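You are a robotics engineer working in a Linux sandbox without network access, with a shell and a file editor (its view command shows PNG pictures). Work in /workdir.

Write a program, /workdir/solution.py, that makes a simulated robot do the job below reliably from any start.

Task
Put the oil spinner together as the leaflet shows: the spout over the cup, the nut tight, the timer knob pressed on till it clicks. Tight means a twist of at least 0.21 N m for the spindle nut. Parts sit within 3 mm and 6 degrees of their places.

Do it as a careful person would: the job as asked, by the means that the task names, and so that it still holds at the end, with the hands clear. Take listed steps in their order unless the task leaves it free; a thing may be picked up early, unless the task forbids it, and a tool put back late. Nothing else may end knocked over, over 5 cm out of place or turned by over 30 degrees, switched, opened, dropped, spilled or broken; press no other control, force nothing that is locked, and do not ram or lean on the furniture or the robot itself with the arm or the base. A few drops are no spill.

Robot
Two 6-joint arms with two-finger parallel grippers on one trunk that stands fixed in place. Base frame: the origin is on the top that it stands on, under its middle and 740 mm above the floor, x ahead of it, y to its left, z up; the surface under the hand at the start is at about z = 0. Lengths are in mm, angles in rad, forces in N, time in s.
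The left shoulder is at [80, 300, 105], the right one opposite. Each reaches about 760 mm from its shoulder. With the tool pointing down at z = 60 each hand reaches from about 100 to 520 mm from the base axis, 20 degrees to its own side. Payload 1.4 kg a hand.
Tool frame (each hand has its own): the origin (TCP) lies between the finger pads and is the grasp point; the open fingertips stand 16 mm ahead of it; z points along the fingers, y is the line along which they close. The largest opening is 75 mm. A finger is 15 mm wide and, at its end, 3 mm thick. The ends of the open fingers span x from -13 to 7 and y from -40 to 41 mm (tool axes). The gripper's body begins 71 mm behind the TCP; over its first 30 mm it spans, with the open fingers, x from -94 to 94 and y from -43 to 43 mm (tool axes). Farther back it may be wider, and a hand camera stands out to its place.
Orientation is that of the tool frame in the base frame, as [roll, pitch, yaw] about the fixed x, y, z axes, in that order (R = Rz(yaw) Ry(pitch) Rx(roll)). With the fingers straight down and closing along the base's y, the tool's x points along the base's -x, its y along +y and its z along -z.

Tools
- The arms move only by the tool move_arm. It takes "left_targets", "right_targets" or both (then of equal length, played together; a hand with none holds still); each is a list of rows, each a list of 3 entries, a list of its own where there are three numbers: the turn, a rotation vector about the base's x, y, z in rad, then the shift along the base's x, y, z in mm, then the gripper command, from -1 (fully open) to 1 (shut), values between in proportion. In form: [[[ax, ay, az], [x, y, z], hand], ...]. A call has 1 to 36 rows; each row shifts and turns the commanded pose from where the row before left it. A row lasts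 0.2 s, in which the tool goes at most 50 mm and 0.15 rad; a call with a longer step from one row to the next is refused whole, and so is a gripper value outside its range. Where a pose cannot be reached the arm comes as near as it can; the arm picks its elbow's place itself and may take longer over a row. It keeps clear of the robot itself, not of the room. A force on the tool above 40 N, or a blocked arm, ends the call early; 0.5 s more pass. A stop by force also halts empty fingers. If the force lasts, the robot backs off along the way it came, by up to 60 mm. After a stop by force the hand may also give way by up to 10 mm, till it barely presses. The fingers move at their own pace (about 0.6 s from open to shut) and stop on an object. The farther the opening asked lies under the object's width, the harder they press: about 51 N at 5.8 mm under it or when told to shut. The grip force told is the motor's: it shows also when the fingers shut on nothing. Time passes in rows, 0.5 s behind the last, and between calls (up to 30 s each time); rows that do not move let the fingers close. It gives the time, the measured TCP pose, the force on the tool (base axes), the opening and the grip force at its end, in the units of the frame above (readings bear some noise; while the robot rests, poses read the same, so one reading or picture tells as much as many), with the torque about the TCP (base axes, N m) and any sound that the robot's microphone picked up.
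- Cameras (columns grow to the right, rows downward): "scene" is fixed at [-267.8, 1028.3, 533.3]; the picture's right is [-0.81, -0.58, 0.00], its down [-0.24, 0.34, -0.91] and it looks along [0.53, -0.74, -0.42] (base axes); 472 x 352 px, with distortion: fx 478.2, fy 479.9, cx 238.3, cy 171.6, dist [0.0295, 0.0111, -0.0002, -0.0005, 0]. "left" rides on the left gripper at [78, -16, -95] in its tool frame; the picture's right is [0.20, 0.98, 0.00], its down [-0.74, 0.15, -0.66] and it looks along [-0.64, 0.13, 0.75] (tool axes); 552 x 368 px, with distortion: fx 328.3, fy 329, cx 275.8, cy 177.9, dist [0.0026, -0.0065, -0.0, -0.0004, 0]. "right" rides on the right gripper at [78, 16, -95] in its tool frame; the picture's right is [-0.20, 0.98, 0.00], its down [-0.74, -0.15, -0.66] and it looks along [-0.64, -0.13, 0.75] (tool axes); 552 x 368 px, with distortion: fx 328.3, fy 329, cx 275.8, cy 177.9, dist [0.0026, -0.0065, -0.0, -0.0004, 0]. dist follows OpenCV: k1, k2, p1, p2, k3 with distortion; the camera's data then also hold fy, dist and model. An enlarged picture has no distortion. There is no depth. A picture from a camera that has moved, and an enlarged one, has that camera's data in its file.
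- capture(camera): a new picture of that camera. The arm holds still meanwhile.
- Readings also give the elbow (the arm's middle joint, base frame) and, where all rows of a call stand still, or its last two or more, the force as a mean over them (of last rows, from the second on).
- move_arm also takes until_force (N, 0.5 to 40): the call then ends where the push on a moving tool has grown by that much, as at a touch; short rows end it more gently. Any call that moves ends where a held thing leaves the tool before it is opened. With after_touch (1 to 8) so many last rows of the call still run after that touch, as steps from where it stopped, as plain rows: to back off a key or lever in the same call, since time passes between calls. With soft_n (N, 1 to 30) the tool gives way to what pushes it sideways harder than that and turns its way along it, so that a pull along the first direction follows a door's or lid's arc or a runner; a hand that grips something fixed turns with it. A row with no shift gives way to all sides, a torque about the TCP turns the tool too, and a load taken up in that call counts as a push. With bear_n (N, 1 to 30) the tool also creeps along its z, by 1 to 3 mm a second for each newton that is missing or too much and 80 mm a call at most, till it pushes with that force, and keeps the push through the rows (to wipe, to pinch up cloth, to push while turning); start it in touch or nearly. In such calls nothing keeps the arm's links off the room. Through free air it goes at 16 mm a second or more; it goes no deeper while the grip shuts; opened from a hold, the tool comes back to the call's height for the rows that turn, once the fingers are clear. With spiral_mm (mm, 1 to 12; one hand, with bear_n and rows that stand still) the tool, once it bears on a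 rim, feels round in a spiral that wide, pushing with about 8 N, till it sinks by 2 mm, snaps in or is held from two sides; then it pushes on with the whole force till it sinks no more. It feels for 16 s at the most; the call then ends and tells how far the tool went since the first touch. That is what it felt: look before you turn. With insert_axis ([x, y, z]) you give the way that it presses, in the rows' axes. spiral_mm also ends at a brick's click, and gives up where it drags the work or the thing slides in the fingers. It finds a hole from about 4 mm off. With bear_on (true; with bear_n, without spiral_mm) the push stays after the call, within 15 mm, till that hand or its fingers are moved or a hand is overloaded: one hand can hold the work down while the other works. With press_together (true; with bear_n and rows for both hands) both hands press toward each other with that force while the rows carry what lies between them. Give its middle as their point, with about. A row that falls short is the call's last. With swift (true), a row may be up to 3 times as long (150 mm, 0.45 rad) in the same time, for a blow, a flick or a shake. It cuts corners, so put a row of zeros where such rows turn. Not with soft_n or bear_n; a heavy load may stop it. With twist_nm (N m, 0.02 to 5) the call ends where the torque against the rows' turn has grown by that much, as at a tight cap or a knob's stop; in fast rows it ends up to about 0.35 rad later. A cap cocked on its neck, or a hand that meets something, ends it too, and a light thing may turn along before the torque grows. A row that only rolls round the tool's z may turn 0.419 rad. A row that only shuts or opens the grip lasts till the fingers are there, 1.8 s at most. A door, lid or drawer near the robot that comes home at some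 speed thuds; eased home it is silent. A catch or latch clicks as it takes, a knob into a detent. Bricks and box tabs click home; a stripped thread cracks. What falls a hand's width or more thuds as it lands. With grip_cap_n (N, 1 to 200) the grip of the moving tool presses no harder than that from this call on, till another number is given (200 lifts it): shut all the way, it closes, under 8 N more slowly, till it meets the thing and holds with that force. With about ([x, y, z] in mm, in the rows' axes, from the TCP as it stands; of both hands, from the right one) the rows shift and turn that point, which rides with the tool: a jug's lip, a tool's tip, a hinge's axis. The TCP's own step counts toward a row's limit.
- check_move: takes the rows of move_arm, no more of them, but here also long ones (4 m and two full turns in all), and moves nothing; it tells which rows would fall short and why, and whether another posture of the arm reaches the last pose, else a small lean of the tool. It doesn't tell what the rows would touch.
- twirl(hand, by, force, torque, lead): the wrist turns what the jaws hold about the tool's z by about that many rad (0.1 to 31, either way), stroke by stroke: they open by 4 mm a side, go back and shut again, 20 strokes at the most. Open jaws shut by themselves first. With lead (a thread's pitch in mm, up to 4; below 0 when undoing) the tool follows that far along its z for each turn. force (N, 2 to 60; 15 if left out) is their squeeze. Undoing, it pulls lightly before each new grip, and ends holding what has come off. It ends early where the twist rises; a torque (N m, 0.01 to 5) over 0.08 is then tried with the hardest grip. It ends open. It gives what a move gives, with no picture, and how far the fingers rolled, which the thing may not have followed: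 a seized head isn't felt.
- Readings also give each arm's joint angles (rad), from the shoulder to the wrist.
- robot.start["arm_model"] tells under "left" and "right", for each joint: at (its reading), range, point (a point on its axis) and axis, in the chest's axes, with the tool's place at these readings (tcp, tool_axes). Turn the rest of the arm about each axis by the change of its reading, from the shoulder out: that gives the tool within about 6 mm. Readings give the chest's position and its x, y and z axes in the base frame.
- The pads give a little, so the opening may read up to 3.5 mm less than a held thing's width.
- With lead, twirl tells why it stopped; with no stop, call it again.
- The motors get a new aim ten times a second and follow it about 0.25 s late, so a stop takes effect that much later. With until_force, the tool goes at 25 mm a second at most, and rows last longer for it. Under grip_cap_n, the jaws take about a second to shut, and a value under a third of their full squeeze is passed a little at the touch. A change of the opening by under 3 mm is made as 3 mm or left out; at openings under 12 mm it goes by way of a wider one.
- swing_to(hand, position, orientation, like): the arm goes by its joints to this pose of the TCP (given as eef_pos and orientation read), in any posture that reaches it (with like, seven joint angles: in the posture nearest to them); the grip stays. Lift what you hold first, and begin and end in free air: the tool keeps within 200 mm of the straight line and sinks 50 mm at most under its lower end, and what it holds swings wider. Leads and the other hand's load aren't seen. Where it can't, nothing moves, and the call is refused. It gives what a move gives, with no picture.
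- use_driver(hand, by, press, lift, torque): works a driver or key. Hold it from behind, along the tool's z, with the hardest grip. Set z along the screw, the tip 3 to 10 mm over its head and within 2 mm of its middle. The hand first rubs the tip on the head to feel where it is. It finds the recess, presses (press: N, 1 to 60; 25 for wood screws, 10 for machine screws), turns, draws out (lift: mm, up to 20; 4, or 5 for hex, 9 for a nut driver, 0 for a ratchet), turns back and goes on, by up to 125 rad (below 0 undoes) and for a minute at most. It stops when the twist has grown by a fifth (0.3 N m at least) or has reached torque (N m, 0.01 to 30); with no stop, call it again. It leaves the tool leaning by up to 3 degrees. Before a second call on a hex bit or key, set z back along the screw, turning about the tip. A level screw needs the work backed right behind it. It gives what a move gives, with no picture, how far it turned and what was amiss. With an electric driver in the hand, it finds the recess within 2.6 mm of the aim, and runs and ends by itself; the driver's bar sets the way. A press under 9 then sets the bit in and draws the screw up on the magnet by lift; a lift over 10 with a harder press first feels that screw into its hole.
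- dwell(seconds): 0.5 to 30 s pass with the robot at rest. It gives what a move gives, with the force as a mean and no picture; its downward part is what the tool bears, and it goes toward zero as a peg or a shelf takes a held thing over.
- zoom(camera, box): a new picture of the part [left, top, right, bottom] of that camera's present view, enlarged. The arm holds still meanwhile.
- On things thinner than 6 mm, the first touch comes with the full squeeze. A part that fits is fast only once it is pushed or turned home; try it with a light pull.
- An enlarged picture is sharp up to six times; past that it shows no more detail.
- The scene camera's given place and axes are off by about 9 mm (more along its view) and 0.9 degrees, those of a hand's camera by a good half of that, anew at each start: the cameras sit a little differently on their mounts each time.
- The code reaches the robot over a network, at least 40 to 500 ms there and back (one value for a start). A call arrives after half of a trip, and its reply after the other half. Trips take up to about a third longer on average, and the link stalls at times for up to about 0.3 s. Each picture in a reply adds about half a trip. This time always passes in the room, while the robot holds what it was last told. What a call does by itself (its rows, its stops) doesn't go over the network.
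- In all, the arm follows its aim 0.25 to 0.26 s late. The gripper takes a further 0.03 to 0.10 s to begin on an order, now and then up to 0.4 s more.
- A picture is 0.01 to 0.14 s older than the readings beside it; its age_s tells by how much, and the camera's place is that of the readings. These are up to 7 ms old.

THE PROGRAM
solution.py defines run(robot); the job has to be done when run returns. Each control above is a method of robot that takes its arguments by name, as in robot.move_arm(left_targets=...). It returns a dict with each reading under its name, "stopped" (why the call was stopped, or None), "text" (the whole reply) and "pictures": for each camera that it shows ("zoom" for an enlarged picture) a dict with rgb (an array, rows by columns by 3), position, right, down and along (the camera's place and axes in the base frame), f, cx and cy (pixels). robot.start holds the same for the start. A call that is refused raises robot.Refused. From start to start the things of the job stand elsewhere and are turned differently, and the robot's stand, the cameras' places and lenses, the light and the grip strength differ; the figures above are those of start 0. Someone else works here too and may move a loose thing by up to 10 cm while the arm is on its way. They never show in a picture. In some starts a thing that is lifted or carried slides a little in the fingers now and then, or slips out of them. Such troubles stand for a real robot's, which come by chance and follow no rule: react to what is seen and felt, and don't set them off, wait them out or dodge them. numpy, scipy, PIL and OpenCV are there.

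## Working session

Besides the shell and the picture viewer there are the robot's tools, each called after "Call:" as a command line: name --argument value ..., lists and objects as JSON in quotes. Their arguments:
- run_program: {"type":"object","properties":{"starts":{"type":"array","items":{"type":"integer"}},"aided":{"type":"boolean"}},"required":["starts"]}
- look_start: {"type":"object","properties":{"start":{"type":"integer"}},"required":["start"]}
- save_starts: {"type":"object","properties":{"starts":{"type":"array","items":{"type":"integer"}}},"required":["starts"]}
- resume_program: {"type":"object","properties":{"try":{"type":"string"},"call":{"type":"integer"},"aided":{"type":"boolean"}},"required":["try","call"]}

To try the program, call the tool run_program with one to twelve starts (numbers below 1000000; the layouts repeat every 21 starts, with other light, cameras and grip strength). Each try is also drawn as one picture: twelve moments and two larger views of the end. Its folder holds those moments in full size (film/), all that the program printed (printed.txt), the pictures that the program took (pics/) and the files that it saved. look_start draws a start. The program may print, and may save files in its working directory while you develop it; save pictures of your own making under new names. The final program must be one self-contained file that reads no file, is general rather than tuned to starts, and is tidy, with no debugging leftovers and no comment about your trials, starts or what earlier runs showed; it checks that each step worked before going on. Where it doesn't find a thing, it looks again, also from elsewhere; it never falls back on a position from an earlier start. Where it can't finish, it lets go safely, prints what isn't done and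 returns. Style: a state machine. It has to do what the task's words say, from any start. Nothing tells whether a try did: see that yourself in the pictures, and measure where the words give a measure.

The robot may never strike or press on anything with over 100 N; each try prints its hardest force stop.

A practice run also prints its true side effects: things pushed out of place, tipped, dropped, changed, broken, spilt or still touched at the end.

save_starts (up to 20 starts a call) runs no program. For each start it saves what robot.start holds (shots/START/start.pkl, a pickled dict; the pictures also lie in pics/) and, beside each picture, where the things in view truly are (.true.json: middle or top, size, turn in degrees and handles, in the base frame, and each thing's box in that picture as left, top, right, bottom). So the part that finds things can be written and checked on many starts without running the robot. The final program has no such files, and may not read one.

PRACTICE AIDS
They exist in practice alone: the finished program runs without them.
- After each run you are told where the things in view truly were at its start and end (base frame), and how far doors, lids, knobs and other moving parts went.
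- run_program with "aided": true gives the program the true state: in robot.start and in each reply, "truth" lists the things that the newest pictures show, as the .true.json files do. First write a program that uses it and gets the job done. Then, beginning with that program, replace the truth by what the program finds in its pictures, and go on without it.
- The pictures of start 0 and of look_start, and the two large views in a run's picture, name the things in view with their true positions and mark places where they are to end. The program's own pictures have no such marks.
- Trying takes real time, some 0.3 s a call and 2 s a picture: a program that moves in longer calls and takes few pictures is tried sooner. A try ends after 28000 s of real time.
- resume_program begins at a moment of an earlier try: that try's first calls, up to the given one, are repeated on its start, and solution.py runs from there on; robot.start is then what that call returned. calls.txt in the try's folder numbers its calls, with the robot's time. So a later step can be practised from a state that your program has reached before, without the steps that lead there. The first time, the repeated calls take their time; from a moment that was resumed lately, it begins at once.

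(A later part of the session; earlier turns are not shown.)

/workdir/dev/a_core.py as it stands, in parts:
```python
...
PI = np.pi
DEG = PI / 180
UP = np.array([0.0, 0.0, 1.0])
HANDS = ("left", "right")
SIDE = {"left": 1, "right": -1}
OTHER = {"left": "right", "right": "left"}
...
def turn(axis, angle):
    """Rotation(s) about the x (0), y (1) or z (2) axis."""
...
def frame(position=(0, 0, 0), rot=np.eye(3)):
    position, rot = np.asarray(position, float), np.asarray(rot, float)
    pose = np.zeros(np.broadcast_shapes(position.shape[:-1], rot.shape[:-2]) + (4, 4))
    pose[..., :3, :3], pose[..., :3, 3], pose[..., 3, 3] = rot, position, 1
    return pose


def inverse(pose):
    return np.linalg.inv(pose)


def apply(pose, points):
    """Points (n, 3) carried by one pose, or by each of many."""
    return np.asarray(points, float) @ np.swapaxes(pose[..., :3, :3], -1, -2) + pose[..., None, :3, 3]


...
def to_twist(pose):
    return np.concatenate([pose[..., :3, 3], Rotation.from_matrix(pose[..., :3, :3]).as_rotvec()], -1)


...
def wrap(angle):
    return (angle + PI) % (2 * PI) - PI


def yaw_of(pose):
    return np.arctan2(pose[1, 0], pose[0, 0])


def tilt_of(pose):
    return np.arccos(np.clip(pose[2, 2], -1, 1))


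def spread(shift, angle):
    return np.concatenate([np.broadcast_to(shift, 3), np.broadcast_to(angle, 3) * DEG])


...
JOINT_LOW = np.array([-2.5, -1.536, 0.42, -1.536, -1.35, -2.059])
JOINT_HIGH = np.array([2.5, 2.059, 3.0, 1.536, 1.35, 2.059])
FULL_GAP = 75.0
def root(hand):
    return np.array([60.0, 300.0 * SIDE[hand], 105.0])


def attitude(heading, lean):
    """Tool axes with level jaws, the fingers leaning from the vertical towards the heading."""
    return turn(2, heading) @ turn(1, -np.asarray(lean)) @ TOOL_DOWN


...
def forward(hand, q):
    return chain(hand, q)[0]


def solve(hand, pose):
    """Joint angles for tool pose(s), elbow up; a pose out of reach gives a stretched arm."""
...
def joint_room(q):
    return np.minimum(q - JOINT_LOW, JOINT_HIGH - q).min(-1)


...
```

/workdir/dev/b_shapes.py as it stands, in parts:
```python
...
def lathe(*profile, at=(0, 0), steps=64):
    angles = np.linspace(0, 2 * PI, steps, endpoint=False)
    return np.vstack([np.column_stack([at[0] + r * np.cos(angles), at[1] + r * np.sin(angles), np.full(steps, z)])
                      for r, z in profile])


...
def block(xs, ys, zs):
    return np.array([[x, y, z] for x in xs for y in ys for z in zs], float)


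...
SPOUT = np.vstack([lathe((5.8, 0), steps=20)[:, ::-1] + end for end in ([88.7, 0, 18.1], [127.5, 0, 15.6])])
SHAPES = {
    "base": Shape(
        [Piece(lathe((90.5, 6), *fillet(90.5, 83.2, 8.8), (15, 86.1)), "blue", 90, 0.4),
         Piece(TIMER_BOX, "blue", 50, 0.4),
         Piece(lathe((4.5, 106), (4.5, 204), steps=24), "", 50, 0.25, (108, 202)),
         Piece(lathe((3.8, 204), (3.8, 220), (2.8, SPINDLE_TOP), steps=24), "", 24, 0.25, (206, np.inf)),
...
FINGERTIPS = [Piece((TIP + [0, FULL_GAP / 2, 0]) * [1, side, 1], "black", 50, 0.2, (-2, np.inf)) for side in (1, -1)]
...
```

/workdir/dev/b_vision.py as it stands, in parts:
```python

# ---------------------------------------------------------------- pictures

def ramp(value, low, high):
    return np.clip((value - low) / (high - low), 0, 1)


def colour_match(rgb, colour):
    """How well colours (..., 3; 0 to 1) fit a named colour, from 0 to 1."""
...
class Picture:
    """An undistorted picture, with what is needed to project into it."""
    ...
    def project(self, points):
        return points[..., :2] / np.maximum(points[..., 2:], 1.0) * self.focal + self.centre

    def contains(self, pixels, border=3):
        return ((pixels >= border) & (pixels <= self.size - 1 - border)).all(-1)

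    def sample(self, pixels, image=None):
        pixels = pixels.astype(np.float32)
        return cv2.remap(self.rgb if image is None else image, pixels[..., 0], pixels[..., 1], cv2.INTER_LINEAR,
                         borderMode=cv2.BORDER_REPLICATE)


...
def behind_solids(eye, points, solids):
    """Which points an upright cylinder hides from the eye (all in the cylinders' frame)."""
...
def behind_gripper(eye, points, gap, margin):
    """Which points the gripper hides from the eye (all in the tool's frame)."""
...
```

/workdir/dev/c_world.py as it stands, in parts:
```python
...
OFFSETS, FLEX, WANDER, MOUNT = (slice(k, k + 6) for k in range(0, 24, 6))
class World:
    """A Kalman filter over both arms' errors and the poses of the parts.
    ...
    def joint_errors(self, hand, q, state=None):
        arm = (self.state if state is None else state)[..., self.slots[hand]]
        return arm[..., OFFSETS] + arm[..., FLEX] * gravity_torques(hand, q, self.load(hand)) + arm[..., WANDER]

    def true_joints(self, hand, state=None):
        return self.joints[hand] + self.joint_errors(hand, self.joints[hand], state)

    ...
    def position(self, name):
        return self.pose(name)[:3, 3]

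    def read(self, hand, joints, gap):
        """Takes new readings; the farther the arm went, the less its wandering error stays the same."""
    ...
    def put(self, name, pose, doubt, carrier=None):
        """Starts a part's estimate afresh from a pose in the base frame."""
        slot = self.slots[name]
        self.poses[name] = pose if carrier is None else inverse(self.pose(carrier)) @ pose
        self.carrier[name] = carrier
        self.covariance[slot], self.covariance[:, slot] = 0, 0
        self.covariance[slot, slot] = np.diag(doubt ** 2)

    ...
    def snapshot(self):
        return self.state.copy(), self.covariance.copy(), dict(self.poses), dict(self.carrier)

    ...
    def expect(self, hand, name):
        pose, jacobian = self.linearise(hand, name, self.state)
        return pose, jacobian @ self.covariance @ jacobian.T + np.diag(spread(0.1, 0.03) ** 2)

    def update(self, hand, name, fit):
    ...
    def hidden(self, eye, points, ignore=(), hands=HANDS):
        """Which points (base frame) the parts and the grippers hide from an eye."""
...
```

```bash
cd /workdir/dev; cat > d_motion.py <<'E'


# ---------------------------------------------------------------- moving

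class Trouble(Exception):
    """A step did not go as planned."""


def joint_reading(hand, reply):
    raw, side = reply[hand + "_joint angles"], SIDE[hand]
    joints = np.array([-side * raw[0], raw[1], raw[3], raw[4], side * (raw[5] - PI / 2), side * raw[6]])
    return joints


def tool_reading(hand, reply):
    return frame(reply[hand + "_eef_pos"], Rotation.from_euler("xyz", reply[hand + "_orientation"]).as_matrix())


def between(start, end, count):
    """Poses on the straight way from one pose to another."""
    shares = np.linspace(0, 1, count)[:, None]
    spin = Rotation.from_matrix(end[:3, :3] @ start[:3, :3].T).as_rotvec()
    return frame(start[:3, 3] + shares * (end[:3, 3] - start[:3, 3]),
                 Rotation.from_rotvec(shares * spin).as_matrix() @ start[:3, :3])


def steps_of(poses):
    return (Rotation.from_matrix(poses[1:, :3, :3] @ np.swapaxes(poses[:-1, :3, :3], 1, 2)).as_rotvec(),
            np.diff(poses[:, :3, 3], axis=0))


class Arm:
    """One arm. Its joints are soft and sticky, so each command leads the wanted angle by the friction."""

    def __init__(self, hand, robot, world, rng):
        self.hand, self.robot, self.world, self.rng = hand, robot, world, rng
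        self.command = world.joints[hand].copy()
        self.bias, self.friction = np.zeros(6), np.zeros(6)
        self.grip = -1.0
        self.reply = robot.start

    @property
    def joints(self):
        return self.world.true_joints(self.hand)

    @property
    def tool(self):
        return self.world.tool(self.hand)

    @property
    def gap(self):
        return self.world.gap[self.hand]

    def send(self, commands, **options):
        """Plays joint commands; tells why the robot stopped early, if it did."""
        poses = forward(self.hand, np.vstack([self.command, commands]))
        rows = []
        for spin, shift in zip(*steps_of(poses)):
            parts = int(max(np.linalg.norm(spin) / 0.148, np.linalg.norm(shift) / 49)) + 1
            rows += [[(spin / parts).tolist(), (shift / parts).tolist(), self.grip]] * parts
        before, stopped = self.world.joints[self.hand], None
        for first in range(0, len(rows), 36):
            self.reply = self.robot.move_arm(**{self.hand + "_targets": rows[first:first + 36]}, **options)
            for hand in HANDS:
                self.world.read(hand, joint_reading(hand, self.reply), self.reply[hand + "_finger_gap"])
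            stopped = self.reply["stopped"] or ("out of reach" if "out of reach" in self.reply["text"] else None)
            if stopped:
                break
        now = self.world.joints[self.hand]
        if stopped:
            self.command = now + self.bias
            return stopped
        last_way = self.last_way(np.vstack([self.command, commands]))
        self.command = np.array(commands[-1])
        lag = self.command - now
        self.bias = np.clip(self.bias, lag - self.friction, lag + self.friction)
        slid = (abs(now - before) > 0.004) & (last_way * (lag - self.bias) > 0)
        self.bias = np.where(slid, (self.bias + lag - self.friction * last_way) / 2, self.bias)
        return None

    @staticmethod
    def last_way(commands):
        way = np.zeros(6)
        for step in np.diff(commands, axis=0):
            way = np.where(abs(step) > 0.001, np.sign(step), way)
        return way

    def measure_friction(self):
        """Rocks all joints to and fro: the lag behind the command changes by twice the friction."""
        middle, lags = self.command.copy(), []
        for way in (1, -1):
            end = middle + way * np.array([0.04, 0.04, -0.04, 0.06, 0.06, 0.06])
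            self.send(np.vstack([np.linspace(self.command, end, 6)[1:], end]))
            lags.append(self.command - self.world.joints[self.hand])
        self.friction = np.clip(abs(lags[0] - lags[1]) / 2 * 0.9, 0.001, 0.04)
        self.bias = (lags[0] + lags[1]) / 2

    def commands_for(self, path, pace):
        """Commands that take the true joints along a path at up to pace mm a row, eased at both ends."""
        path = path - self.world.joint_errors(self.hand, path)
        path[0] = self.world.joints[self.hand]
        spins, shifts = steps_of(forward(self.hand, path))
        cost = np.max([np.linalg.norm(spins, axis=1) * 310, np.linalg.norm(shifts, axis=1),
                       abs(np.diff(path, axis=0)).max(1) * 250], axis=0) / pace + 1e-6
        marks = np.concatenate([[0], np.cumsum(cost)])
        count = int(np.ceil(marks[-1])) + 2
        index = np.arange(count)
        speed = np.minimum(np.minimum(index + 1, count - index), 3.0)
        times = np.concatenate([[0], np.cumsum(speed)]) / speed.sum() * marks[-1]
        wanted = np.column_stack([np.interp(times, marks, path[:, k]) for k in range(6)])
        lead = np.clip(self.command - wanted[0] - self.bias, -self.friction, self.friction)
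        commands = []
        for step, joints in zip(np.diff(wanted, axis=0), wanted[1:]):
            lead = np.clip(lead + step * self.friction / 0.001, -self.friction, self.friction)
            commands.append(joints + self.bias + lead)
        return np.clip(commands + commands[-1:], JOINT_LOW + 0.003, JOINT_HIGH - 0.003)

    def follow(self, path, pace=40.0, **options):
        stopped = self.send(self.commands_for(np.vstack([self.joints, path]), pace), **options)
        if stopped:
            raise Trouble(f"the {self.hand} arm stopped: {stopped}")

    def line(self, pose, pace=15.0, **options):
        path = solve(self.hand, between(self.tool, pose, 12))[1:]
        if joint_room(path[2:]).min() < 0:
            raise Trouble(f"the {self.hand} arm cannot reach there")
        self.follow(path, pace, **options)

    def settle(self, pose, tolerance=0.8, pace=15.0):
        """Goes straight to a pose and corrects until the readings agree with it."""
        for _ in range(4):
            miss = to_twist(inverse(pose) @ self.tool)
            if np.linalg.norm(miss[:3]) < tolerance and np.linalg.norm(miss[3:]) < tolerance * 0.8 * DEG:
                return
            self.line(pose, pace)

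    def open(self, gap=FULL_GAP):
        self.grip = float(np.clip(1 - 2 * gap / FULL_GAP, -1, 1))
        self.send([self.command])

    def close(self, force):
        self.grip = 1.0
        for _ in range(3):
            gap = self.gap
            self.send([self.command] * 2, grip_cap_n=float(force))
            if self.reply[self.hand + "_gripper_force"] > 0.6 * min(force, 40) or abs(self.gap - gap) < 0.3:
                return

    def held(self):
        name = self.world.held(self.hand)
        return name and (name, self.world.poses[name])

    def clear_path(self, start, end, margin, floor):
        """Whether the straight way between two joint poses keeps the margin; its ends may be tighter."""
        path = np.linspace(start, end, int(abs(end - start).max() / 0.045) + 3)
        held = self.held()
        if held and (forward(self.hand, path) @ held[1])[:, 2, 2].min() < np.cos((14 if held[0] == "drum" else 35) * DEG):
            return False
        if self.world.clearance(self.hand, path[len(path) // 4::max(len(path) // 4, 1)], held=held, floor=-50).min() < 0:
            return False
        clearance = self.world.clearance(self.hand, path, held=held, floor=floor)
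        gone = abs(path - start).max(1), abs(path - end).max(1)
        wanted = np.minimum(margin, np.minimum(clearance[0] - 2.5 + 40 * gone[0], clearance[-1] - 2.5 + 40 * gone[1]))
        return bool((clearance >= wanted).all())

    def route(self, goal, floor, margin=18.0):
        """Joint poses that lead to a goal round the obstacles, or None."""
        start, held = self.joints, self.held()
        if self.clear_path(start, goal, margin, floor):
            return [start, goal]
        count = 1500
        swing = self.rng.uniform(min(start[0], goal[0]) - 0.4, max(start[0], goal[0]) + 0.4, count)
        reach, heading = self.rng.uniform(150, 540, count), swing + self.rng.normal(0, 0.6, count)
        places = root(self.hand) + np.column_stack([reach * np.cos(swing), reach * np.sin(swing),
                                                    self.rng.uniform(20, 340, count)])
        if held:
            rot = inverse(held[1])[:3, :3]
            rot = turn(2, heading - np.arctan2(-rot[0, 1], rot[1, 1])) @ turn(1, -self.rng.normal(0, 0.1, count)) @ rot
        else:
            rot = attitude(heading, self.rng.uniform(0, 1.3, count))
        vias = solve(self.hand, frame(places, rot))
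        mixes = start + self.rng.random((count, 1)) * (goal - start) + self.rng.normal(0, 0.3, (count, 6))
        vias = np.vstack([vias, mixes])
        vias = vias[joint_room(vias) > 0.08]
        vias = vias[np.argsort(np.linalg.norm(vias - start, axis=1) + np.linalg.norm(vias - goal, axis=1))[:700]]
        vias = vias[self.world.clearance(self.hand, vias, held=held, floor=floor) > margin + 4]
        vias = np.vstack([vias[:25], vias[25::max(len(vias) // 50, 1)]])
        from_start, to_goal = [], []
        for via in vias:
            first, second = self.clear_path(start, via, margin, floor), self.clear_path(via, goal, margin, floor)
            if first and second:
                return [start, via, goal]
            from_start += [via] * first
            to_goal += [via] * second
        pairs = sorted(((a, b) for a in from_start for b in to_goal), key=lambda pair: np.linalg.norm(pair[0] - pair[1]))
        return next(([start, a, b, goal] for a, b in pairs[:60] if self.clear_path(a, b, margin, floor)), None)

    def travel(self, goal, floor=None):
        """Goes to joint angles through free air; tells whether it found a way."""
        floor = max(self.world.unexplored, 30.0) if floor is None else floor
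        route = self.route(goal, floor) or self.route(goal, floor, 8.0)
        if route:
            path = np.vstack([np.linspace(a, b, 12)[1:] for a, b in zip(route, route[1:])])
            self.follow(path, 28.0 if self.world.held(self.hand) else 42.0)
        return bool(route)

    def go(self, pose):
        goal = solve(self.hand, pose)
        if joint_room(goal) < 0.01 or not self.travel(goal):
            raise Trouble(f"the {self.hand} arm finds no free way")

    def park(self):
        goal = solve(self.hand, frame([230, 370 * SIDE[self.hand], 420], attitude(0.4 * SIDE[self.hand], 72 * DEG)))
        if abs(goal - self.joints).max() > 0.1 and not self.travel(goal):
            raise Trouble(f"the {self.hand} arm finds no way back")
E
cat > e_eyes.py <<'E'


# ---------------------------------------------------------------- looking

LYING_TILT = {"base": 0.15, "cup": 2, "drum": 0.7, "seal": 8, "hub": 9, "basket": 3.5, "nut": 3, "lid": 3, "knob": 9}
GOOD_FIT = 0.3


def lying_doubt(name, shift):
    return spread([shift, shift, 0.2 if name == "base" else 4.5], [LYING_TILT[name]] * 2 + [15])


def ring_kernel(inner, outer):
    y, x = np.mgrid[-int(outer) - 1:int(outer) + 2, -int(outer) - 1:int(outer) + 2]
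    radius = np.hypot(x, y)
    ring = ramp(radius, inner - 1, inner) * ramp(radius, outer + 1, outer)
    return (ring / ring.sum()).astype(np.float32), np.arctan2(y, x)


def smear(image, kernel):
    return cv2.filter2D(image.astype(np.float32), -1, kernel.astype(np.float32), borderType=cv2.BORDER_CONSTANT)


class Eyes:
    """Takes pictures with the hand cameras, finds parts in them and updates the world."""

    def __init__(self, robot, world, arms, rng):
        self.robot, self.world, self.arms, self.rng = robot, world, arms, rng
        self.blank = {hand: Picture(hand, robot.start["pictures"][hand]) for hand in HANDS}

    def capture(self, hand):
        return Picture(hand, self.robot.capture(camera=hand)["pictures"][hand])

    def zoom(self, hand, points, border=12.0):
        """A picture enlarged round some points of the base frame."""
        whole = self.blank[hand]
        seen = apply(inverse(self.world.camera(hand)), points)
        pixels = np.clip(whole.project(seen), 0, whole.size)
        low, high = pixels.min(0), pixels.max(0)
        scale = whole.focal[0] / max(seen[:, 2].mean(), 60)
        share = np.clip(((high - low + 2 * border * scale) / whole.size).max(), max(0.18, scale / 3.5), 1)
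        if share > 0.9:
            return self.capture(hand)
        corner = np.clip((low + high - share * whole.size) / 2, 0, (1 - share) * whole.size)
        box = [int(value) for value in (*corner, *(corner + share * whole.size))]
        return Picture(hand, self.robot.zoom(camera=hand, box=box)["pictures"]["zoom"])

    def visibility(self, hand, name):
        """A test of which points of a part, at some pose in the camera, can be seen."""
        camera = self.world.camera(hand)

        def visible(points, pose):
            own = behind_solids(inverse(pose)[:3, 3], points, SHAPES[name].solids[:2 if name == "lid" else None])
            return ~own & ~self.world.hidden(camera[None, :3, 3], apply(camera @ pose, points), [name])
        return visible

    def open_image(self, picture, pixels):
        """Which pixels the camera's own gripper leaves free."""
        mount = self.world.mount(picture.hand)
        rays = np.concatenate([(pixels - picture.centre) / picture.focal, np.ones(pixels.shape[:-1] + (1,))], -1)
        return picture.contains(pixels) & ~behind_gripper(mount[:3, 3], apply(mount, 500 * rays.reshape(-1, 3)),
                                                          self.world.gap[picture.hand], 1.5).reshape(pixels.shape[:-1])

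    def calibrate_mount(self, picture):
        """Finds the camera's place on the gripper from the open fingertips."""
        guess, covariance = self.world.expect(picture.hand, picture.hand)
        fit = fit_model(picture, guess, covariance, FINGERTIPS, lambda points, _: np.ones(len(points), bool), self.rng)
        if fit and min(fit.share(0), fit.share(1)) > 0.5:
            self.world.update(picture.hand, picture.hand, fit)

    def track(self, picture, name, least=GOOD_FIT):
        """Fits a part near where it is believed to be; the fit if it is a good one, else None."""
        guess, covariance = self.world.expect(picture.hand, name)
        fit = fit_model(picture, guess, covariance * 1.5, SHAPES[name].pieces, self.visibility(picture.hand, name), self.rng)
        if not fit or fit.lines.count < 16 or fit.quality < least or fit.surprise > 22:
            return None
        self.world.update(picture.hand, name, fit)
        return fit

    def look(self, hand, names, points=None):
        """Takes a picture, enlarged if points are given, and tracks parts in it; gives those that were seen."""
        picture = self.capture(hand) if points is None else self.zoom(hand, points)
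        fits = {name: self.track(picture, name) for name in names if name in self.world.poses}
        return {name: fit for name, fit in fits.items() if fit}

    def skin(self, name):
        return apply(self.world.pose(name), SHAPES[name].skin)

    def candidates(self, picture, name, count=4):
        """Places where the picture, laid onto the plane of a part's top, shows a circle of its size and colour."""
        shape, camera = SHAPES[name], self.world.camera(picture.hand)
        cell = 2.5 if shape.radius > 50 else 1.5
        xs = np.arange(-60, 700, cell)
        ys = np.arange(camera[1, 3] - 560, camera[1, 3] + 560, cell)
        grid = np.stack([*np.meshgrid(xs, ys), np.full((len(ys), len(xs)), shape.height + 5.0)], -1)
        seen = apply(inverse(camera), grid.reshape(-1, 3)).reshape(grid.shape)
        pixels = picture.project(seen)
        coarse = np.stack(np.meshgrid(np.arange(0, picture.size[0], 4), np.arange(0, picture.size[1], 4)), -1)
        free = cv2.erode(self.open_image(picture, coarse.astype(float)).astype(np.float32), np.ones((3, 3)))
        valid = (picture.sample(pixels / 4, free) > 0.5) & (seen[..., 2] > 40) & (np.linalg.norm(seen, axis=-1) < 640)
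        flat = picture.sample(pixels)
        root_image = cv2.GaussianBlur(np.sqrt(flat + 0.01), (0, 0), 0.7)
        dx, dy = cv2.Sobel(root_image, -1, 1, 0) / 8, cv2.Sobel(root_image, -1, 0, 1) / 8
        energy = (dx * dx + dy * dy).sum(-1)
        weight = valid / (energy + 0.012 ** 2)
        radius = shape.radius / cell
        ring, angle = ring_kernel(radius * 0.97 - 0.3, radius * 1.03 + 0.3)
        cover = smear(valid, ring)
        roundness = (smear(weight * (dx * dx - dy * dy).sum(-1), ring * np.cos(2 * angle))
                     + smear(weight * 2 * (dx * dy).sum(-1), ring * np.sin(2 * angle))) / np.maximum(cover, 0.7)
        disc = ring_kernel(radius * 0.35, radius * 0.8)[0]
        match = colour_match(flat, shape.colour) * valid
        inside = smear(match, disc) / np.maximum(smear(valid, disc), 0.5)
        score = np.maximum(roundness, 0) * inside
        if shape.colour != "steel":
            around = ring_kernel(radius * 1.2, radius * 1.7)[0]
            score += 0.4 * inside * np.maximum(inside - smear(match, around) / np.maximum(smear(valid, around), 0.1), 0)
        score *= (cover > 0.55) & (grid[..., 0] > 10) & (grid[..., 0] < 650) & (abs(grid[..., 1]) < 760)
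        rows, columns = np.nonzero((score == maximum_filter(score, int(min(radius, 12)) | 1)) & (score > 0.06))
        order = np.argsort(-score[rows, columns])[:count]
        return [grid[rows[k], columns[k]] - shape.height * UP for k in order]

    def timer_yaw(self, picture, place):
        """The side of the spinner's base on which its blue timer box stands."""
        yaws = np.arange(0, 2 * PI, 5 * DEG)
        box = block(np.linspace(105, 140, 4), np.linspace(-24, 24, 5), (20, 53))
        points = apply(inverse(self.world.camera(picture.hand)) @ frame(place, turn(2, yaws)), box)
        pixels = picture.project(points)
        body = picture.project(apply(inverse(self.world.camera(picture.hand)) @ frame(place), lathe((98, 0), (98, 90))))
        mask = np.ones(picture.rgb.shape[:2], np.float32)
        cv2.fillConvexPoly(mask, cv2.convexHull(body.astype(np.int32)), 0)
        usable = picture.sample(pixels, mask) * self.open_image(picture, pixels)
        blue = (usable * (colour_match(picture.sample(pixels), "blue") - 0.35)).mean(1)
        return yaws[blue.argmax()], blue.max()

    def fit_new(self, picture, name, pose):
        camera = self.world.camera(picture.hand)
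        guess = inverse(camera) @ pose
        ray = -inverse(guess)[:3, 3]
        doubt = lying_doubt(name, 2.5 + SHAPES[name].radius / 25)
        covariance = np.diag(np.hypot(doubt, spread(0, 2.5 if name == "base" else 0.7)) ** 2)
        covariance[:3, :3] += np.outer(ray, ray) * (0.05 if name == "base" else 0.015) ** 2
        pieces = [piece for piece in SHAPES[name].pieces if piece.points is not SPOUT]
        return fit_model(picture, guess, covariance, pieces, self.visibility(picture.hand, name), self.rng)

    def adopt(self, picture, name, fit):
        pose = self.world.camera(picture.hand) @ fit.pose
        upright = frame([*pose[:2, 3], 0 if name == "base" else 4], turn(2, yaw_of(pose)))
        self.world.put(name, upright, lying_doubt(name, 40))
        self.world.update(picture.hand, name, fit)

    def find_base(self, picture):
        for place in self.candidates(picture, "base", 3):
            yaw, blue = self.timer_yaw(picture, place)
            fit = self.fit_new(picture, "base", frame(place - 5 * UP, turn(2, yaw))) if blue > 0.12 else None
            if fit and fit.share(0) > 0.45 and fit.share(1) > 0.35:
                self.adopt(picture, "base", fit)
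                return True
        return False

    def view(self, hand, targets, distances, slopes, worth=None, spotlight=False, apart=None, margin=22.0):
        """Moves a camera to where it sees most of some points; gives which it sees, or None.

        slopes is the range of the view's angle below the level. With spotlight each try aims at
        one of the points, not at their middle. apart is a direction that the view should not share.
        """
        world, arm, rng, count = self.world, self.arms[hand], self.rng, 30000
        worth = np.ones(len(targets)) if worth is None else worth
        aims = targets[rng.choice(len(targets), count, p=worth / worth.sum())] if spotlight else targets.mean(0)
        slope, distance = rng.uniform(*slopes, count) * DEG, rng.uniform(*distances, count)
        sight = turn(2, rng.uniform(-PI, PI, count)) @ turn(1, PI / 2 + slope)
        rot = sight @ turn(2, rng.uniform(-PI, PI, count)) @ turn(0, -rng.uniform(0, 0.3, count))
        cameras = frame(aims - distance[:, None] * sight[..., 2], rot)
        tools = cameras @ inverse(world.mount(hand))
        joints = solve(hand, tools)
        floor = max(world.unexplored, 40.0)
        keep = np.nonzero((joint_room(joints) > 0.1) & (np.minimum(tools, cameras)[:, 2, 3] > floor + margin + 12))[0][:900]
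        if not len(keep):
            return None
        cameras, joints = cameras[keep], joints[keep]
        points = apply(inverse(cameras), targets)
        sees = self.open_image(self.blank[hand], self.blank[hand].project(points) * 1.06 - 0.06 * self.blank[hand].centre)
        sees &= (points[..., 2] > 60) & (np.linalg.norm(points, axis=-1) < 1.35 * distances[1])
        sees &= ~world.hidden(cameras[:, None, :3, 3], targets[None], hands=[OTHER[hand]])
        score = (sees * worth).sum(1) / worth.sum()
        score = score / max(score.max(), 1e-6) - 0.04 * np.linalg.norm(joints - arm.joints, axis=1)
        if apart is not None:
            score -= 0.6 * (sight[keep, :, 2] @ apart) ** 2
        order = [k for k in np.argsort(-score) if sees[k].any()][:300]
        attempts = 0
        for first in range(0, len(order), 50):
            batch = np.array(order[first:first + 50])
            for k in batch[world.clearance(hand, joints[batch], held=arm.held(), floor=floor) > margin]:
                attempts += 1
                if arm.travel(joints[k]):
                    return sees[k]
                if attempts > 3:
                    return None
        return None
E
cat > f_task.py <<'E'


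class Job:
    def __init__(self, robot):
        self.rng = np.random.default_rng(1)
        start = robot.start
        mounts = {}
        for hand in HANDS:
            shot = start["pictures"][hand]
            axes = Rotation.from_matrix(np.column_stack([shot["right"], shot["down"], shot["along"]])).as_matrix()
            mounts[hand] = inverse(tool_reading(hand, start)) @ frame(shot["position"], axes)
        self.world = World(mounts)
        for hand in HANDS:
            self.world.read(hand, joint_reading(hand, start), start[hand + "_finger_gap"])
        self.arms = {hand: Arm(hand, robot, self.world, self.rng) for hand in HANDS}
        self.eyes = Eyes(robot, self.world, self.arms, self.rng)

    def run(self):
        world,eyes=self.world,self.eyes
        for hand, arm in self.arms.items():
            eyes.calibrate_mount(eyes.blank[hand])
            tool = arm.tool
            heading = np.arctan2(-tool[0, 1], tool[1, 1])
            arm.follow(solve(hand, np.array([frame([*tool[:2, 3], z], attitude(heading, lean * DEG))
                                             for z, lean in ((max(tool[2,3],145), 6), (180, 14), (230, 27), (280, 38), (330, 50))])), 25)
            arm.measure_friction();print('friction',arm.friction*1000,arm.bias*1000)
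        for arm in self.arms.values(): arm.park()
        region=block(np.linspace(180,460,6),np.linspace(-250,300,10),[60])
        for k in range(6):
            hand=HANDS[k%2]
            sees=eyes.view(hand,region,(350,520),(25,90),spotlight=True)
            if sees is None: continue
            pic=eyes.capture(hand);eyes.calibrate_mount(pic)
            if eyes.find_base(pic): break
            region=region[~sees] if (~sees).sum()>3 else region
            self.arms[hand].park()
        world.unexplored=140
        for hand in (hand,OTHER[hand]):
            apart=None
            for slopes in ((50,90),(25,50),(35,80)):
                if eyes.view(hand,eyes.skin('base')[::5],(270,420),slopes,apart=apart) is None: continue
                apart=world.camera(hand)[:3,2]
                pic=eyes.capture(hand);eyes.calibrate_mount(pic);eyes.track(pic,'base')
            self.arms[hand].park()
        for hand in HANDS:
            cells=block(np.arange(50,560,35),world.position('base')[1]+SIDE[hand]*np.arange(130,520,35),[15])
            for k in range(5):
                sees=eyes.view(hand,cells,(260,400),(45,90),spotlight=True)
                if sees is None: break
                pic=eyes.capture(hand);eyes.track(pic,'base')
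                cells=cells[~sees];print(hand,'left',len(cells))
                if len(cells)<3: break
            self.arms[hand].park()
E
cat > z_dev.py <<'E'


# ======== dev wrapper
import pickle,signal,time,sys,traceback,os
np.set_printoptions(precision=1,suppress=True,linewidth=190)
class Spy:
    def __init__(s,robot):
        s.r=robot;s.start=robot.start;s.Refused=robot.Refused;s.log=[('start',{},robot.start)];s.n=0;s.truth={};s.t=0;s.real=0;s.note(robot.start)
    def note(s,r):
        s.t=r.get('time',s.t)
        for t in r.get('truth',[]): s.truth[t['name'].split()[-1]]=t
    def __getattr__(s,n):
        def f(**k):
            t=time.time();r=getattr(s.r,n)(**k);s.real+=time.time()-t;s.n+=1;s.note(r);s.log.append((n,k,r))
            extra=[l for l in r['text'].split('\n')[0:] if any(w in l for w in ('sound','heard','click','thud','crack','reach','stop'))]
            if r.get('stopped') or extra: print(f'  #{s.n} {n} STOP',r.get('stopped'),extra)
            return r
        return f
SPY=None;PICS=[]
def truthpose(t):
    n=t['name'].split()[-1];c=np.array(t['centre'],float);y=t['yaw']*DEG
    if n=='base': return frame([c[0],c[1],0],turn(2,y))@frame([10,0,0])
    c[2]-=t['size'][2]/2
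    if n=='drum': return frame(c,turn(2,y+PI))@frame([-19,0,0])
    return frame(c)
def terr(w,name):
    if name not in SPY.truth or name not in w.poses: return ''
    T=truthpose(SPY.truth[name]);P=w.pose(name);e=(P[:3,3]+(P[:3,2]-UP)*SHAPES[name].height/2)-T[:3,3]
    return f'err {e} tilt {tilt_of(P)/DEG:.1f}/{SPY.truth[name]["tilt"]}'+(f' yaw {wrap(yaw_of(P)-yaw_of(T))/DEG:.1f}' if name in('base','drum') else '')
def overlay(pic,fit,col,txt):
    if not hasattr(pic,'im'): pic.im=(pic.rgb**.8*255).astype(np.uint8).copy();pic.k=0;pic.n=SPY.n
    if fit:
        for u,wt in zip(pic.project(apply(fit.pose,fit.lines.points)),fit.weight): cv2.circle(pic.im,tuple(np.int32(u*8)),9,col if wt>.3 else (255,0,0),-1,cv2.LINE_AA,3)
    pic.k+=1;cv2.putText(pic.im,f'#{pic.n}{pic.hand[0]} '+txt,(4,368-16*pic.k+8),0,.5,(255,255,0),1,cv2.LINE_AA)
    cv2.imwrite(f'o{pic.n:03d}{pic.hand[0]}.jpg',pic.im[...,::-1])
_fm=fit_model;LAST=[None]
def fit_model(*a):
    LAST[0]=_fm(*a);return LAST[0]
def _wrap(cls,name,after):
    f=getattr(cls,name)
    def g(self,*a,**k):
        r=f(self,*a,**k);after(self,r,*a,**k);return r
    setattr(cls,name,g)
def fdesc(f): return 'none' if not f else f'q{f.quality:.2f} s{f.surprise:.0f} n{f.lines.count} '+'/'.join(f'{f.share(i)*10:.0f}' if (f.lines.which==i).any() else '-' for i in range(f.lines.which.max()+1))
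def _tr(s,r,pic,name,*a,**k):
    print(f'  #{SPY.n}{pic.hand[0]} {name}',fdesc(LAST[0]),'' if r else 'REJ',terr(s.world,name) if r else '');overlay(pic,LAST[0],(255,0,255) if r else (0,128,255),name+' '+fdesc(LAST[0]))
_wrap(Eyes,'track',_tr)
def _ad(s,r,pic,name,fit): print(f'  #{SPY.n}{pic.hand[0]} NEW {name}',fdesc(fit),s.world.position(name),terr(s.world,name));overlay(pic,fit,(0,255,0),'new '+name+' '+fdesc(fit))
_wrap(Eyes,'adopt',_ad)
_wrap(Eyes,'calibrate_mount',lambda s,r,pic:print('  mount',pic.hand,fdesc(LAST[0]),s.world.state[s.world.slots[pic.hand]][MOUNT]*[1,1,1,57,57,57]) if SPY.n<30 else 0)
def _pic(s,r,*a,**k): PICS.append((SPY.n,r.hand,s.world.snapshot(),dict(s.world.joints),dict(s.world.gap)))
_wrap(Eyes,'capture',_pic);_wrap(Eyes,'zoom',_pic)
class Watchdog(BaseException): pass
def _alarm(*a): raise Watchdog()
def run(robot):
    global SPY
    signal.signal(signal.SIGALRM,_alarm);signal.alarm(LIMIT);t0=time.time();SPY=Spy(robot);job=None
    so=sys.stdout;sys.stdout=open('log.txt','w',buffering=1)
    try:
        job=Job(SPY);MAIN(job)
    except BaseException: traceback.print_exc(file=sys.stdout);so.write(traceback.format_exc()[-400:])
    signal.alarm(0)
    msg=f'real {time.time()-t0:.0f}s (robot {SPY.real:.0f}) cpu {time.process_time():.0f} calls {SPY.n} pics {len(PICS)}';print(msg);so.write(msg+'\n')
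    for h in HANDS: print(h,'arm',job.world.state[job.world.slots[h]][:12]/DEG*10)
    sys.stdout=so
    pickle.dump(dict(log=SPY.log,pics=PICS,mounts=job.world.mounts),open('log.pkl','wb'))
LIMIT=900
def MAIN(job): job.run()
E
cat > ../mk.sh <<'E'
#!/bin/bash
cd /workdir/dev; cat a_core.py b_shapes.py b_vision.py c_world.py d_motion.py e_eyes.py f_task.py z_dev.py "$@" > /workdir/solution.py; python3 -m py_compile /workdir/solution.py
E
cd ..; echo "LIMIT=300" > dev/x.py; ./mk.sh x.py
```

```text
(no output)
```

Call:
run_program --starts '[0,17]' --aided true

```text
start 0: the program ran to its end; ended at 50 s after 19 calls; force stops 0; side effects: none; picture: runs/009_start0/film.png
truly, at the start (base frame, mm): spinner motor base middle [305.0, 169.0, 111.0], turned 4.0 degrees; steel drum middle [441.0, 545.0, 72.0], turned 77.0 degrees; perforated basket middle [278.0, -90.0, 43.0], turned -90.0 degrees; rubber seal middle [236.0, 507.0, 14.0], turned -103.0 degrees; brass hub middle [166.0, 448.0, 12.0], turned -12.0 degrees; oil cup middle [283.0, 607.0, 36.0], turned 72.0 degrees; clear lid middle [518.0, -175.0, 38.0], turned 60.0 degrees; spindle nut middle [110.0, -65.0, 12.0], turned 103.0 degrees; timer knob middle [82.0, 470.0, 11.0], turned 141.0 degrees; basket board middle [370.0, -140.0, 4.0], turned -90.0 degrees; drum board middle [358.0, 507.0, 4.0], turned -90.0 degrees; leaflet middle [645.0, 180.0, 133.0], turned -90.0 degrees
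truly, at the end (base frame, mm): spinner motor base middle [305.0, 169.0, 111.0], turned 4.0 degrees; steel drum middle [441.0, 545.0, 72.0], turned 77.0 degrees; perforated basket middle [278.0, -90.0, 43.0], turned -90.0 degrees; rubber seal middle [236.0, 507.0, 14.0], turned -103.0 degrees; brass hub middle [166.0, 448.0, 12.0], turned -12.0 degrees; oil cup middle [283.0, 607.0, 36.0], turned 72.0 degrees; clear lid middle [518.0, -175.0, 38.0], turned 60.0 degrees; timer knob middle [82.0, 470.0, 11.0], turned 141.0 degrees; basket board middle [370.0, -140.0, 4.0], turned -90.0 degrees
^^^^^^^^^^^^^^^^^^^
  File "solution.py", line 671, in hidden
    result |= behind_solids(apply(back, eye), apply(back, points), solids)
              ~~~~~~~~~~~~~^^^^^^^^^^^^^^^^^^^^^^^^^^^^^^^^^^^^^^^^^^^^^^^
  File "solution.py", line 388, in behind_solids
    hidden |= hit & (square > 0)
ValueError: non-broadcastable output operand with shape (1,82) doesn't match the broadcast shape (882,82)
real 29s (robot 28) cpu 1 calls 19 pics 4

start 17: the program ran to its end; ended at 24 s after 10 calls; force stops 0; side effects: none; picture: runs/009_start17/film.png
truly, at the start (base frame, mm): spinner motor base middle [246.0, -15.0, 111.0], turned 159.0 degrees; steel drum middle [471.0, 299.0, 72.0], turned -175.0 degrees; perforated basket middle [232.0, -324.0, 43.0], turned -46.0 degrees; rubber seal middle [217.0, 289.0, 14.0], turned 62.0 degrees; brass hub middle [288.0, 289.0, 16.0], turned -92.0 degrees; oil cup middle [277.0, 385.0, 36.0], turned -92.0 degrees; clear lid middle [536.0, -364.0, 38.0], turned -81.0 degrees; spindle nut middle [205.0, -479.0, 20.0], turned -132.0 degrees; timer knob middle [212.0, 368.0, 19.0], turned 152.0 degrees; drum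 board middle [363.0, 296.0, 4.0], turned -92.0 degrees; basket board middle [360.0, -351.0, 4.0], turned -89.0 degrees; orange t-shirt middle [206.0, 568.0, 34.0], its own corners (two of the hem, then the upper outer ends) [[250.0, 554.0, 1.0], [194.0, 551.0, 2.0], [102.0, 546.0, 1.0], [254.0, 619.0, 1.0]], the middle of its top edge [169.0, 572.0, 55.0], 19% lying open; leaflet middle [645.0, -20.0, 133.0], turned -90.0 degrees; folded blue t-shirt middle [600.0, 605.0, 31.0], turned -89.0 degrees; folded blue t-shirt middle [610.0, 609.0, 10.0], turned -91.0 degrees
truly, at the end (base frame, mm): spinner motor base middle [246.0, -15.0, 111.0], turned 159.0 degrees; steel drum middle [471.0, 299.0, 72.0], turned -175.0 degrees; perforated basket middle [232.0, -324.0, 43.0], turned -46.0 degrees; rubber seal middle [217.0, 289.0, 14.0], turned 62.0 degrees; brass hub middle [288.0, 289.0, 16.0], turned -92.0 degrees; oil cup middle [277.0, 385.0, 36.0], turned -92.0 degrees; clear lid middle [536.0, -364.0, 38.0], turned -81.0 degrees; spindle nut middle [205.0, -479.0, 20.0], turned -132.0 degrees; timer knob middle [212.0, 368.0, 19.0], turned 152.0 degrees; basket board middle [360.0, -351.0, 4.0], turned -89.0 degrees; drum board middle [363.0, 296.0, 4.0], turned -92.0 degrees
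^^^^^^^^^^^^^^^^^^^
  File "solution.py", line 671, in hidden
    result |= behind_solids(apply(back, eye), apply(back, points), solids)
              ~~~~~~~~~~~~~^^^^^^^^^^^^^^^^^^^^^^^^^^^^^^^^^^^^^^^^^^^^^^^
  File "solution.py", line 388, in behind_solids
    hidden |= hit & (square > 0)
ValueError: non-broadcastable output operand with shape (1,82) doesn't match the broadcast shape (900,82)
real 13s (robot 13) cpu 1 calls 10 pics 1
```

```bash
cd /workdir; cat runs/009*/log.txt
```

```text
  mount left q0.89 s1 n58 9/8 [ 0.8 -1.1 -2.2  0.   0.1  0.2]
friction [ 4.5 11.7 13.9 15.3 11.7 11.7] [-4.1 -0.5 -6.7  1.8  3.5  1.8]
  mount right q0.99 s5 n57 10/10 [-0.7 -0.8 -6.2  0.1 -0.  -0.2]
friction [ 5.  13.1 16.2 15.3  9.5 11.7] [ 1.3 -1.2 -2.8  1.7 -2.1  1.1]
  mount left q0.84 s0 n58 8/9 [ 0.7 -1.1 -2.1  0.   0.2  0.2]
  mount right q0.90 s0 n57 9/9 [-0.8 -0.7 -6.3  0.1  0.  -0.2]
  mount left q0.96 s0 n58 9/10 [ 0.5 -1.1 -2.1  0.   0.2  0.2]
  mount right q0.74 s0 n57 5/10 [-0.9 -0.6 -6.3  0.1  0.1 -0.2]
  #19r NEW base q0.65 s3 n126 8/8/7/5/5/2/6/2 [309.  159.2   0. ] err [ -6.  -10.5   0. ] tilt 0.0/0 yaw 1.1
Traceback (most recent call last):
  File "solution.py", line 1281, in run
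    job=Job(SPY);MAIN(job)
                 ~~~~^^^^^
  File "solution.py", line 1289, in MAIN
    def MAIN(job): job.run()
                   ~~~~~~~^^
  File "solution.py", line 1209, in run
    if eyes.view(hand,eyes.skin('base')[::5],(270,420),slopes,apart=apart) is None: continue
       ~~~~~~~~~^^^^^^^^^^^^^^^^^^^^^^^^^^^^^^^^^^^^^^^^^^^^^^^^^^^^^^^^^^
  File "solution.py", line 1153, in view
    sees &= ~world.hidden(cameras[:, None, :3, 3], targets[None], hands=[OTHER[hand]])
             ~~~~~~~~~~~~^^^^^^^^^^^^^^^^^^^^^^^^^^^^^^^^^^^^^^^^^^^^^^^^^^^^^^^^^^^^^
  File "solution.py", line 671, in hidden
    result |= behind_solids(apply(back, eye), apply(back, points), solids)
              ~~~~~~~~~~~~~^^^^^^^^^^^^^^^^^^^^^^^^^^^^^^^^^^^^^^^^^^^^^^^
  File "solution.py", line 388, in behind_solids
    hidden |= hit & (square > 0)
ValueError: non-broadcastable output operand with shape (1,82) doesn't match the broadcast shape (882,82)
real 29s (robot 28) cpu 1 calls 19 pics 4
left arm [-0. -0.  0. -0. -0.  0.  0.  0.  0.  0.  0.  0.]
right arm [ 0.6 -4.4 -4.  -4.  -2.9  2.7  0.   0.  -0.3 -0.5 -0.  -0. ]
  mount left q0.51 s3 n58 7/4 [0. 0. 0. 0. 0. 0.]
friction [ 6.3 14.  18.9 16.2  8.6  8.5] [-4.8  1.8 -9.6  4.4  5.   1.8]
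  mount right q0.85 s2 n57 7/10 [-1.3  1.5 -0.8 -0.1  0.1 -0.6]
friction [ 2.3  8.1 10.4 11.7 16.2 11.7] [ 4.   2.  -5.6  2.3 -2.1 -1.9]
  mount left q0.75 s3 n58 7/8 [-3.8  1.4  2.9 -0.1 -0.2  0.1]
  #10l NEW base q0.67 s1 n116 7/7/7/9/6/3/4/8 [244.6 -19.7   0. ] err [ 7.9 -8.3  0. ] tilt 0.1/0 yaw 1.0
Traceback (most recent call last):
  File "solution.py", line 1281, in run
    job=Job(SPY);MAIN(job)
                 ~~~~^^^^^
  File "solution.py", line 1289, in MAIN
    def MAIN(job): job.run()
                   ~~~~~~~^^
  File "solution.py", line 1209, in run
    if eyes.view(hand,eyes.skin('base')[::5],(270,420),slopes,apart=apart) is None: continue
       ~~~~~~~~~^^^^^^^^^^^^^^^^^^^^^^^^^^^^^^^^^^^^^^^^^^^^^^^^^^^^^^^^^^
  File "solution.py", line 1153, in view
    sees &= ~world.hidden(cameras[:, None, :3, 3], targets[None], hands=[OTHER[hand]])
             ~~~~~~~~~~~~^^^^^^^^^^^^^^^^^^^^^^^^^^^^^^^^^^^^^^^^^^^^^^^^^^^^^^^^^^^^^
  File "solution.py", line 671, in hidden
    result |= behind_solids(apply(back, eye), apply(back, points), solids)
              ~~~~~~~~~~~~~^^^^^^^^^^^^^^^^^^^^^^^^^^^^^^^^^^^^^^^^^^^^^^^
  File "solution.py", line 388, in behind_solids
    hidden |= hit & (square > 0)
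ValueError: non-broadcastable output operand with shape (1,82) doesn't match the broadcast shape (900,82)
real 13s (robot 13) cpu 1 calls 10 pics 1
left arm [  0.4  -1.7   3.1 -10.5 -12.8  -4.5   0.   -0.    0.2  -0.6  -0.8   0. ]
right arm [0. 0. 0. 0. 0. 0. 0. 0. 0. 0. 0. 0.]
```

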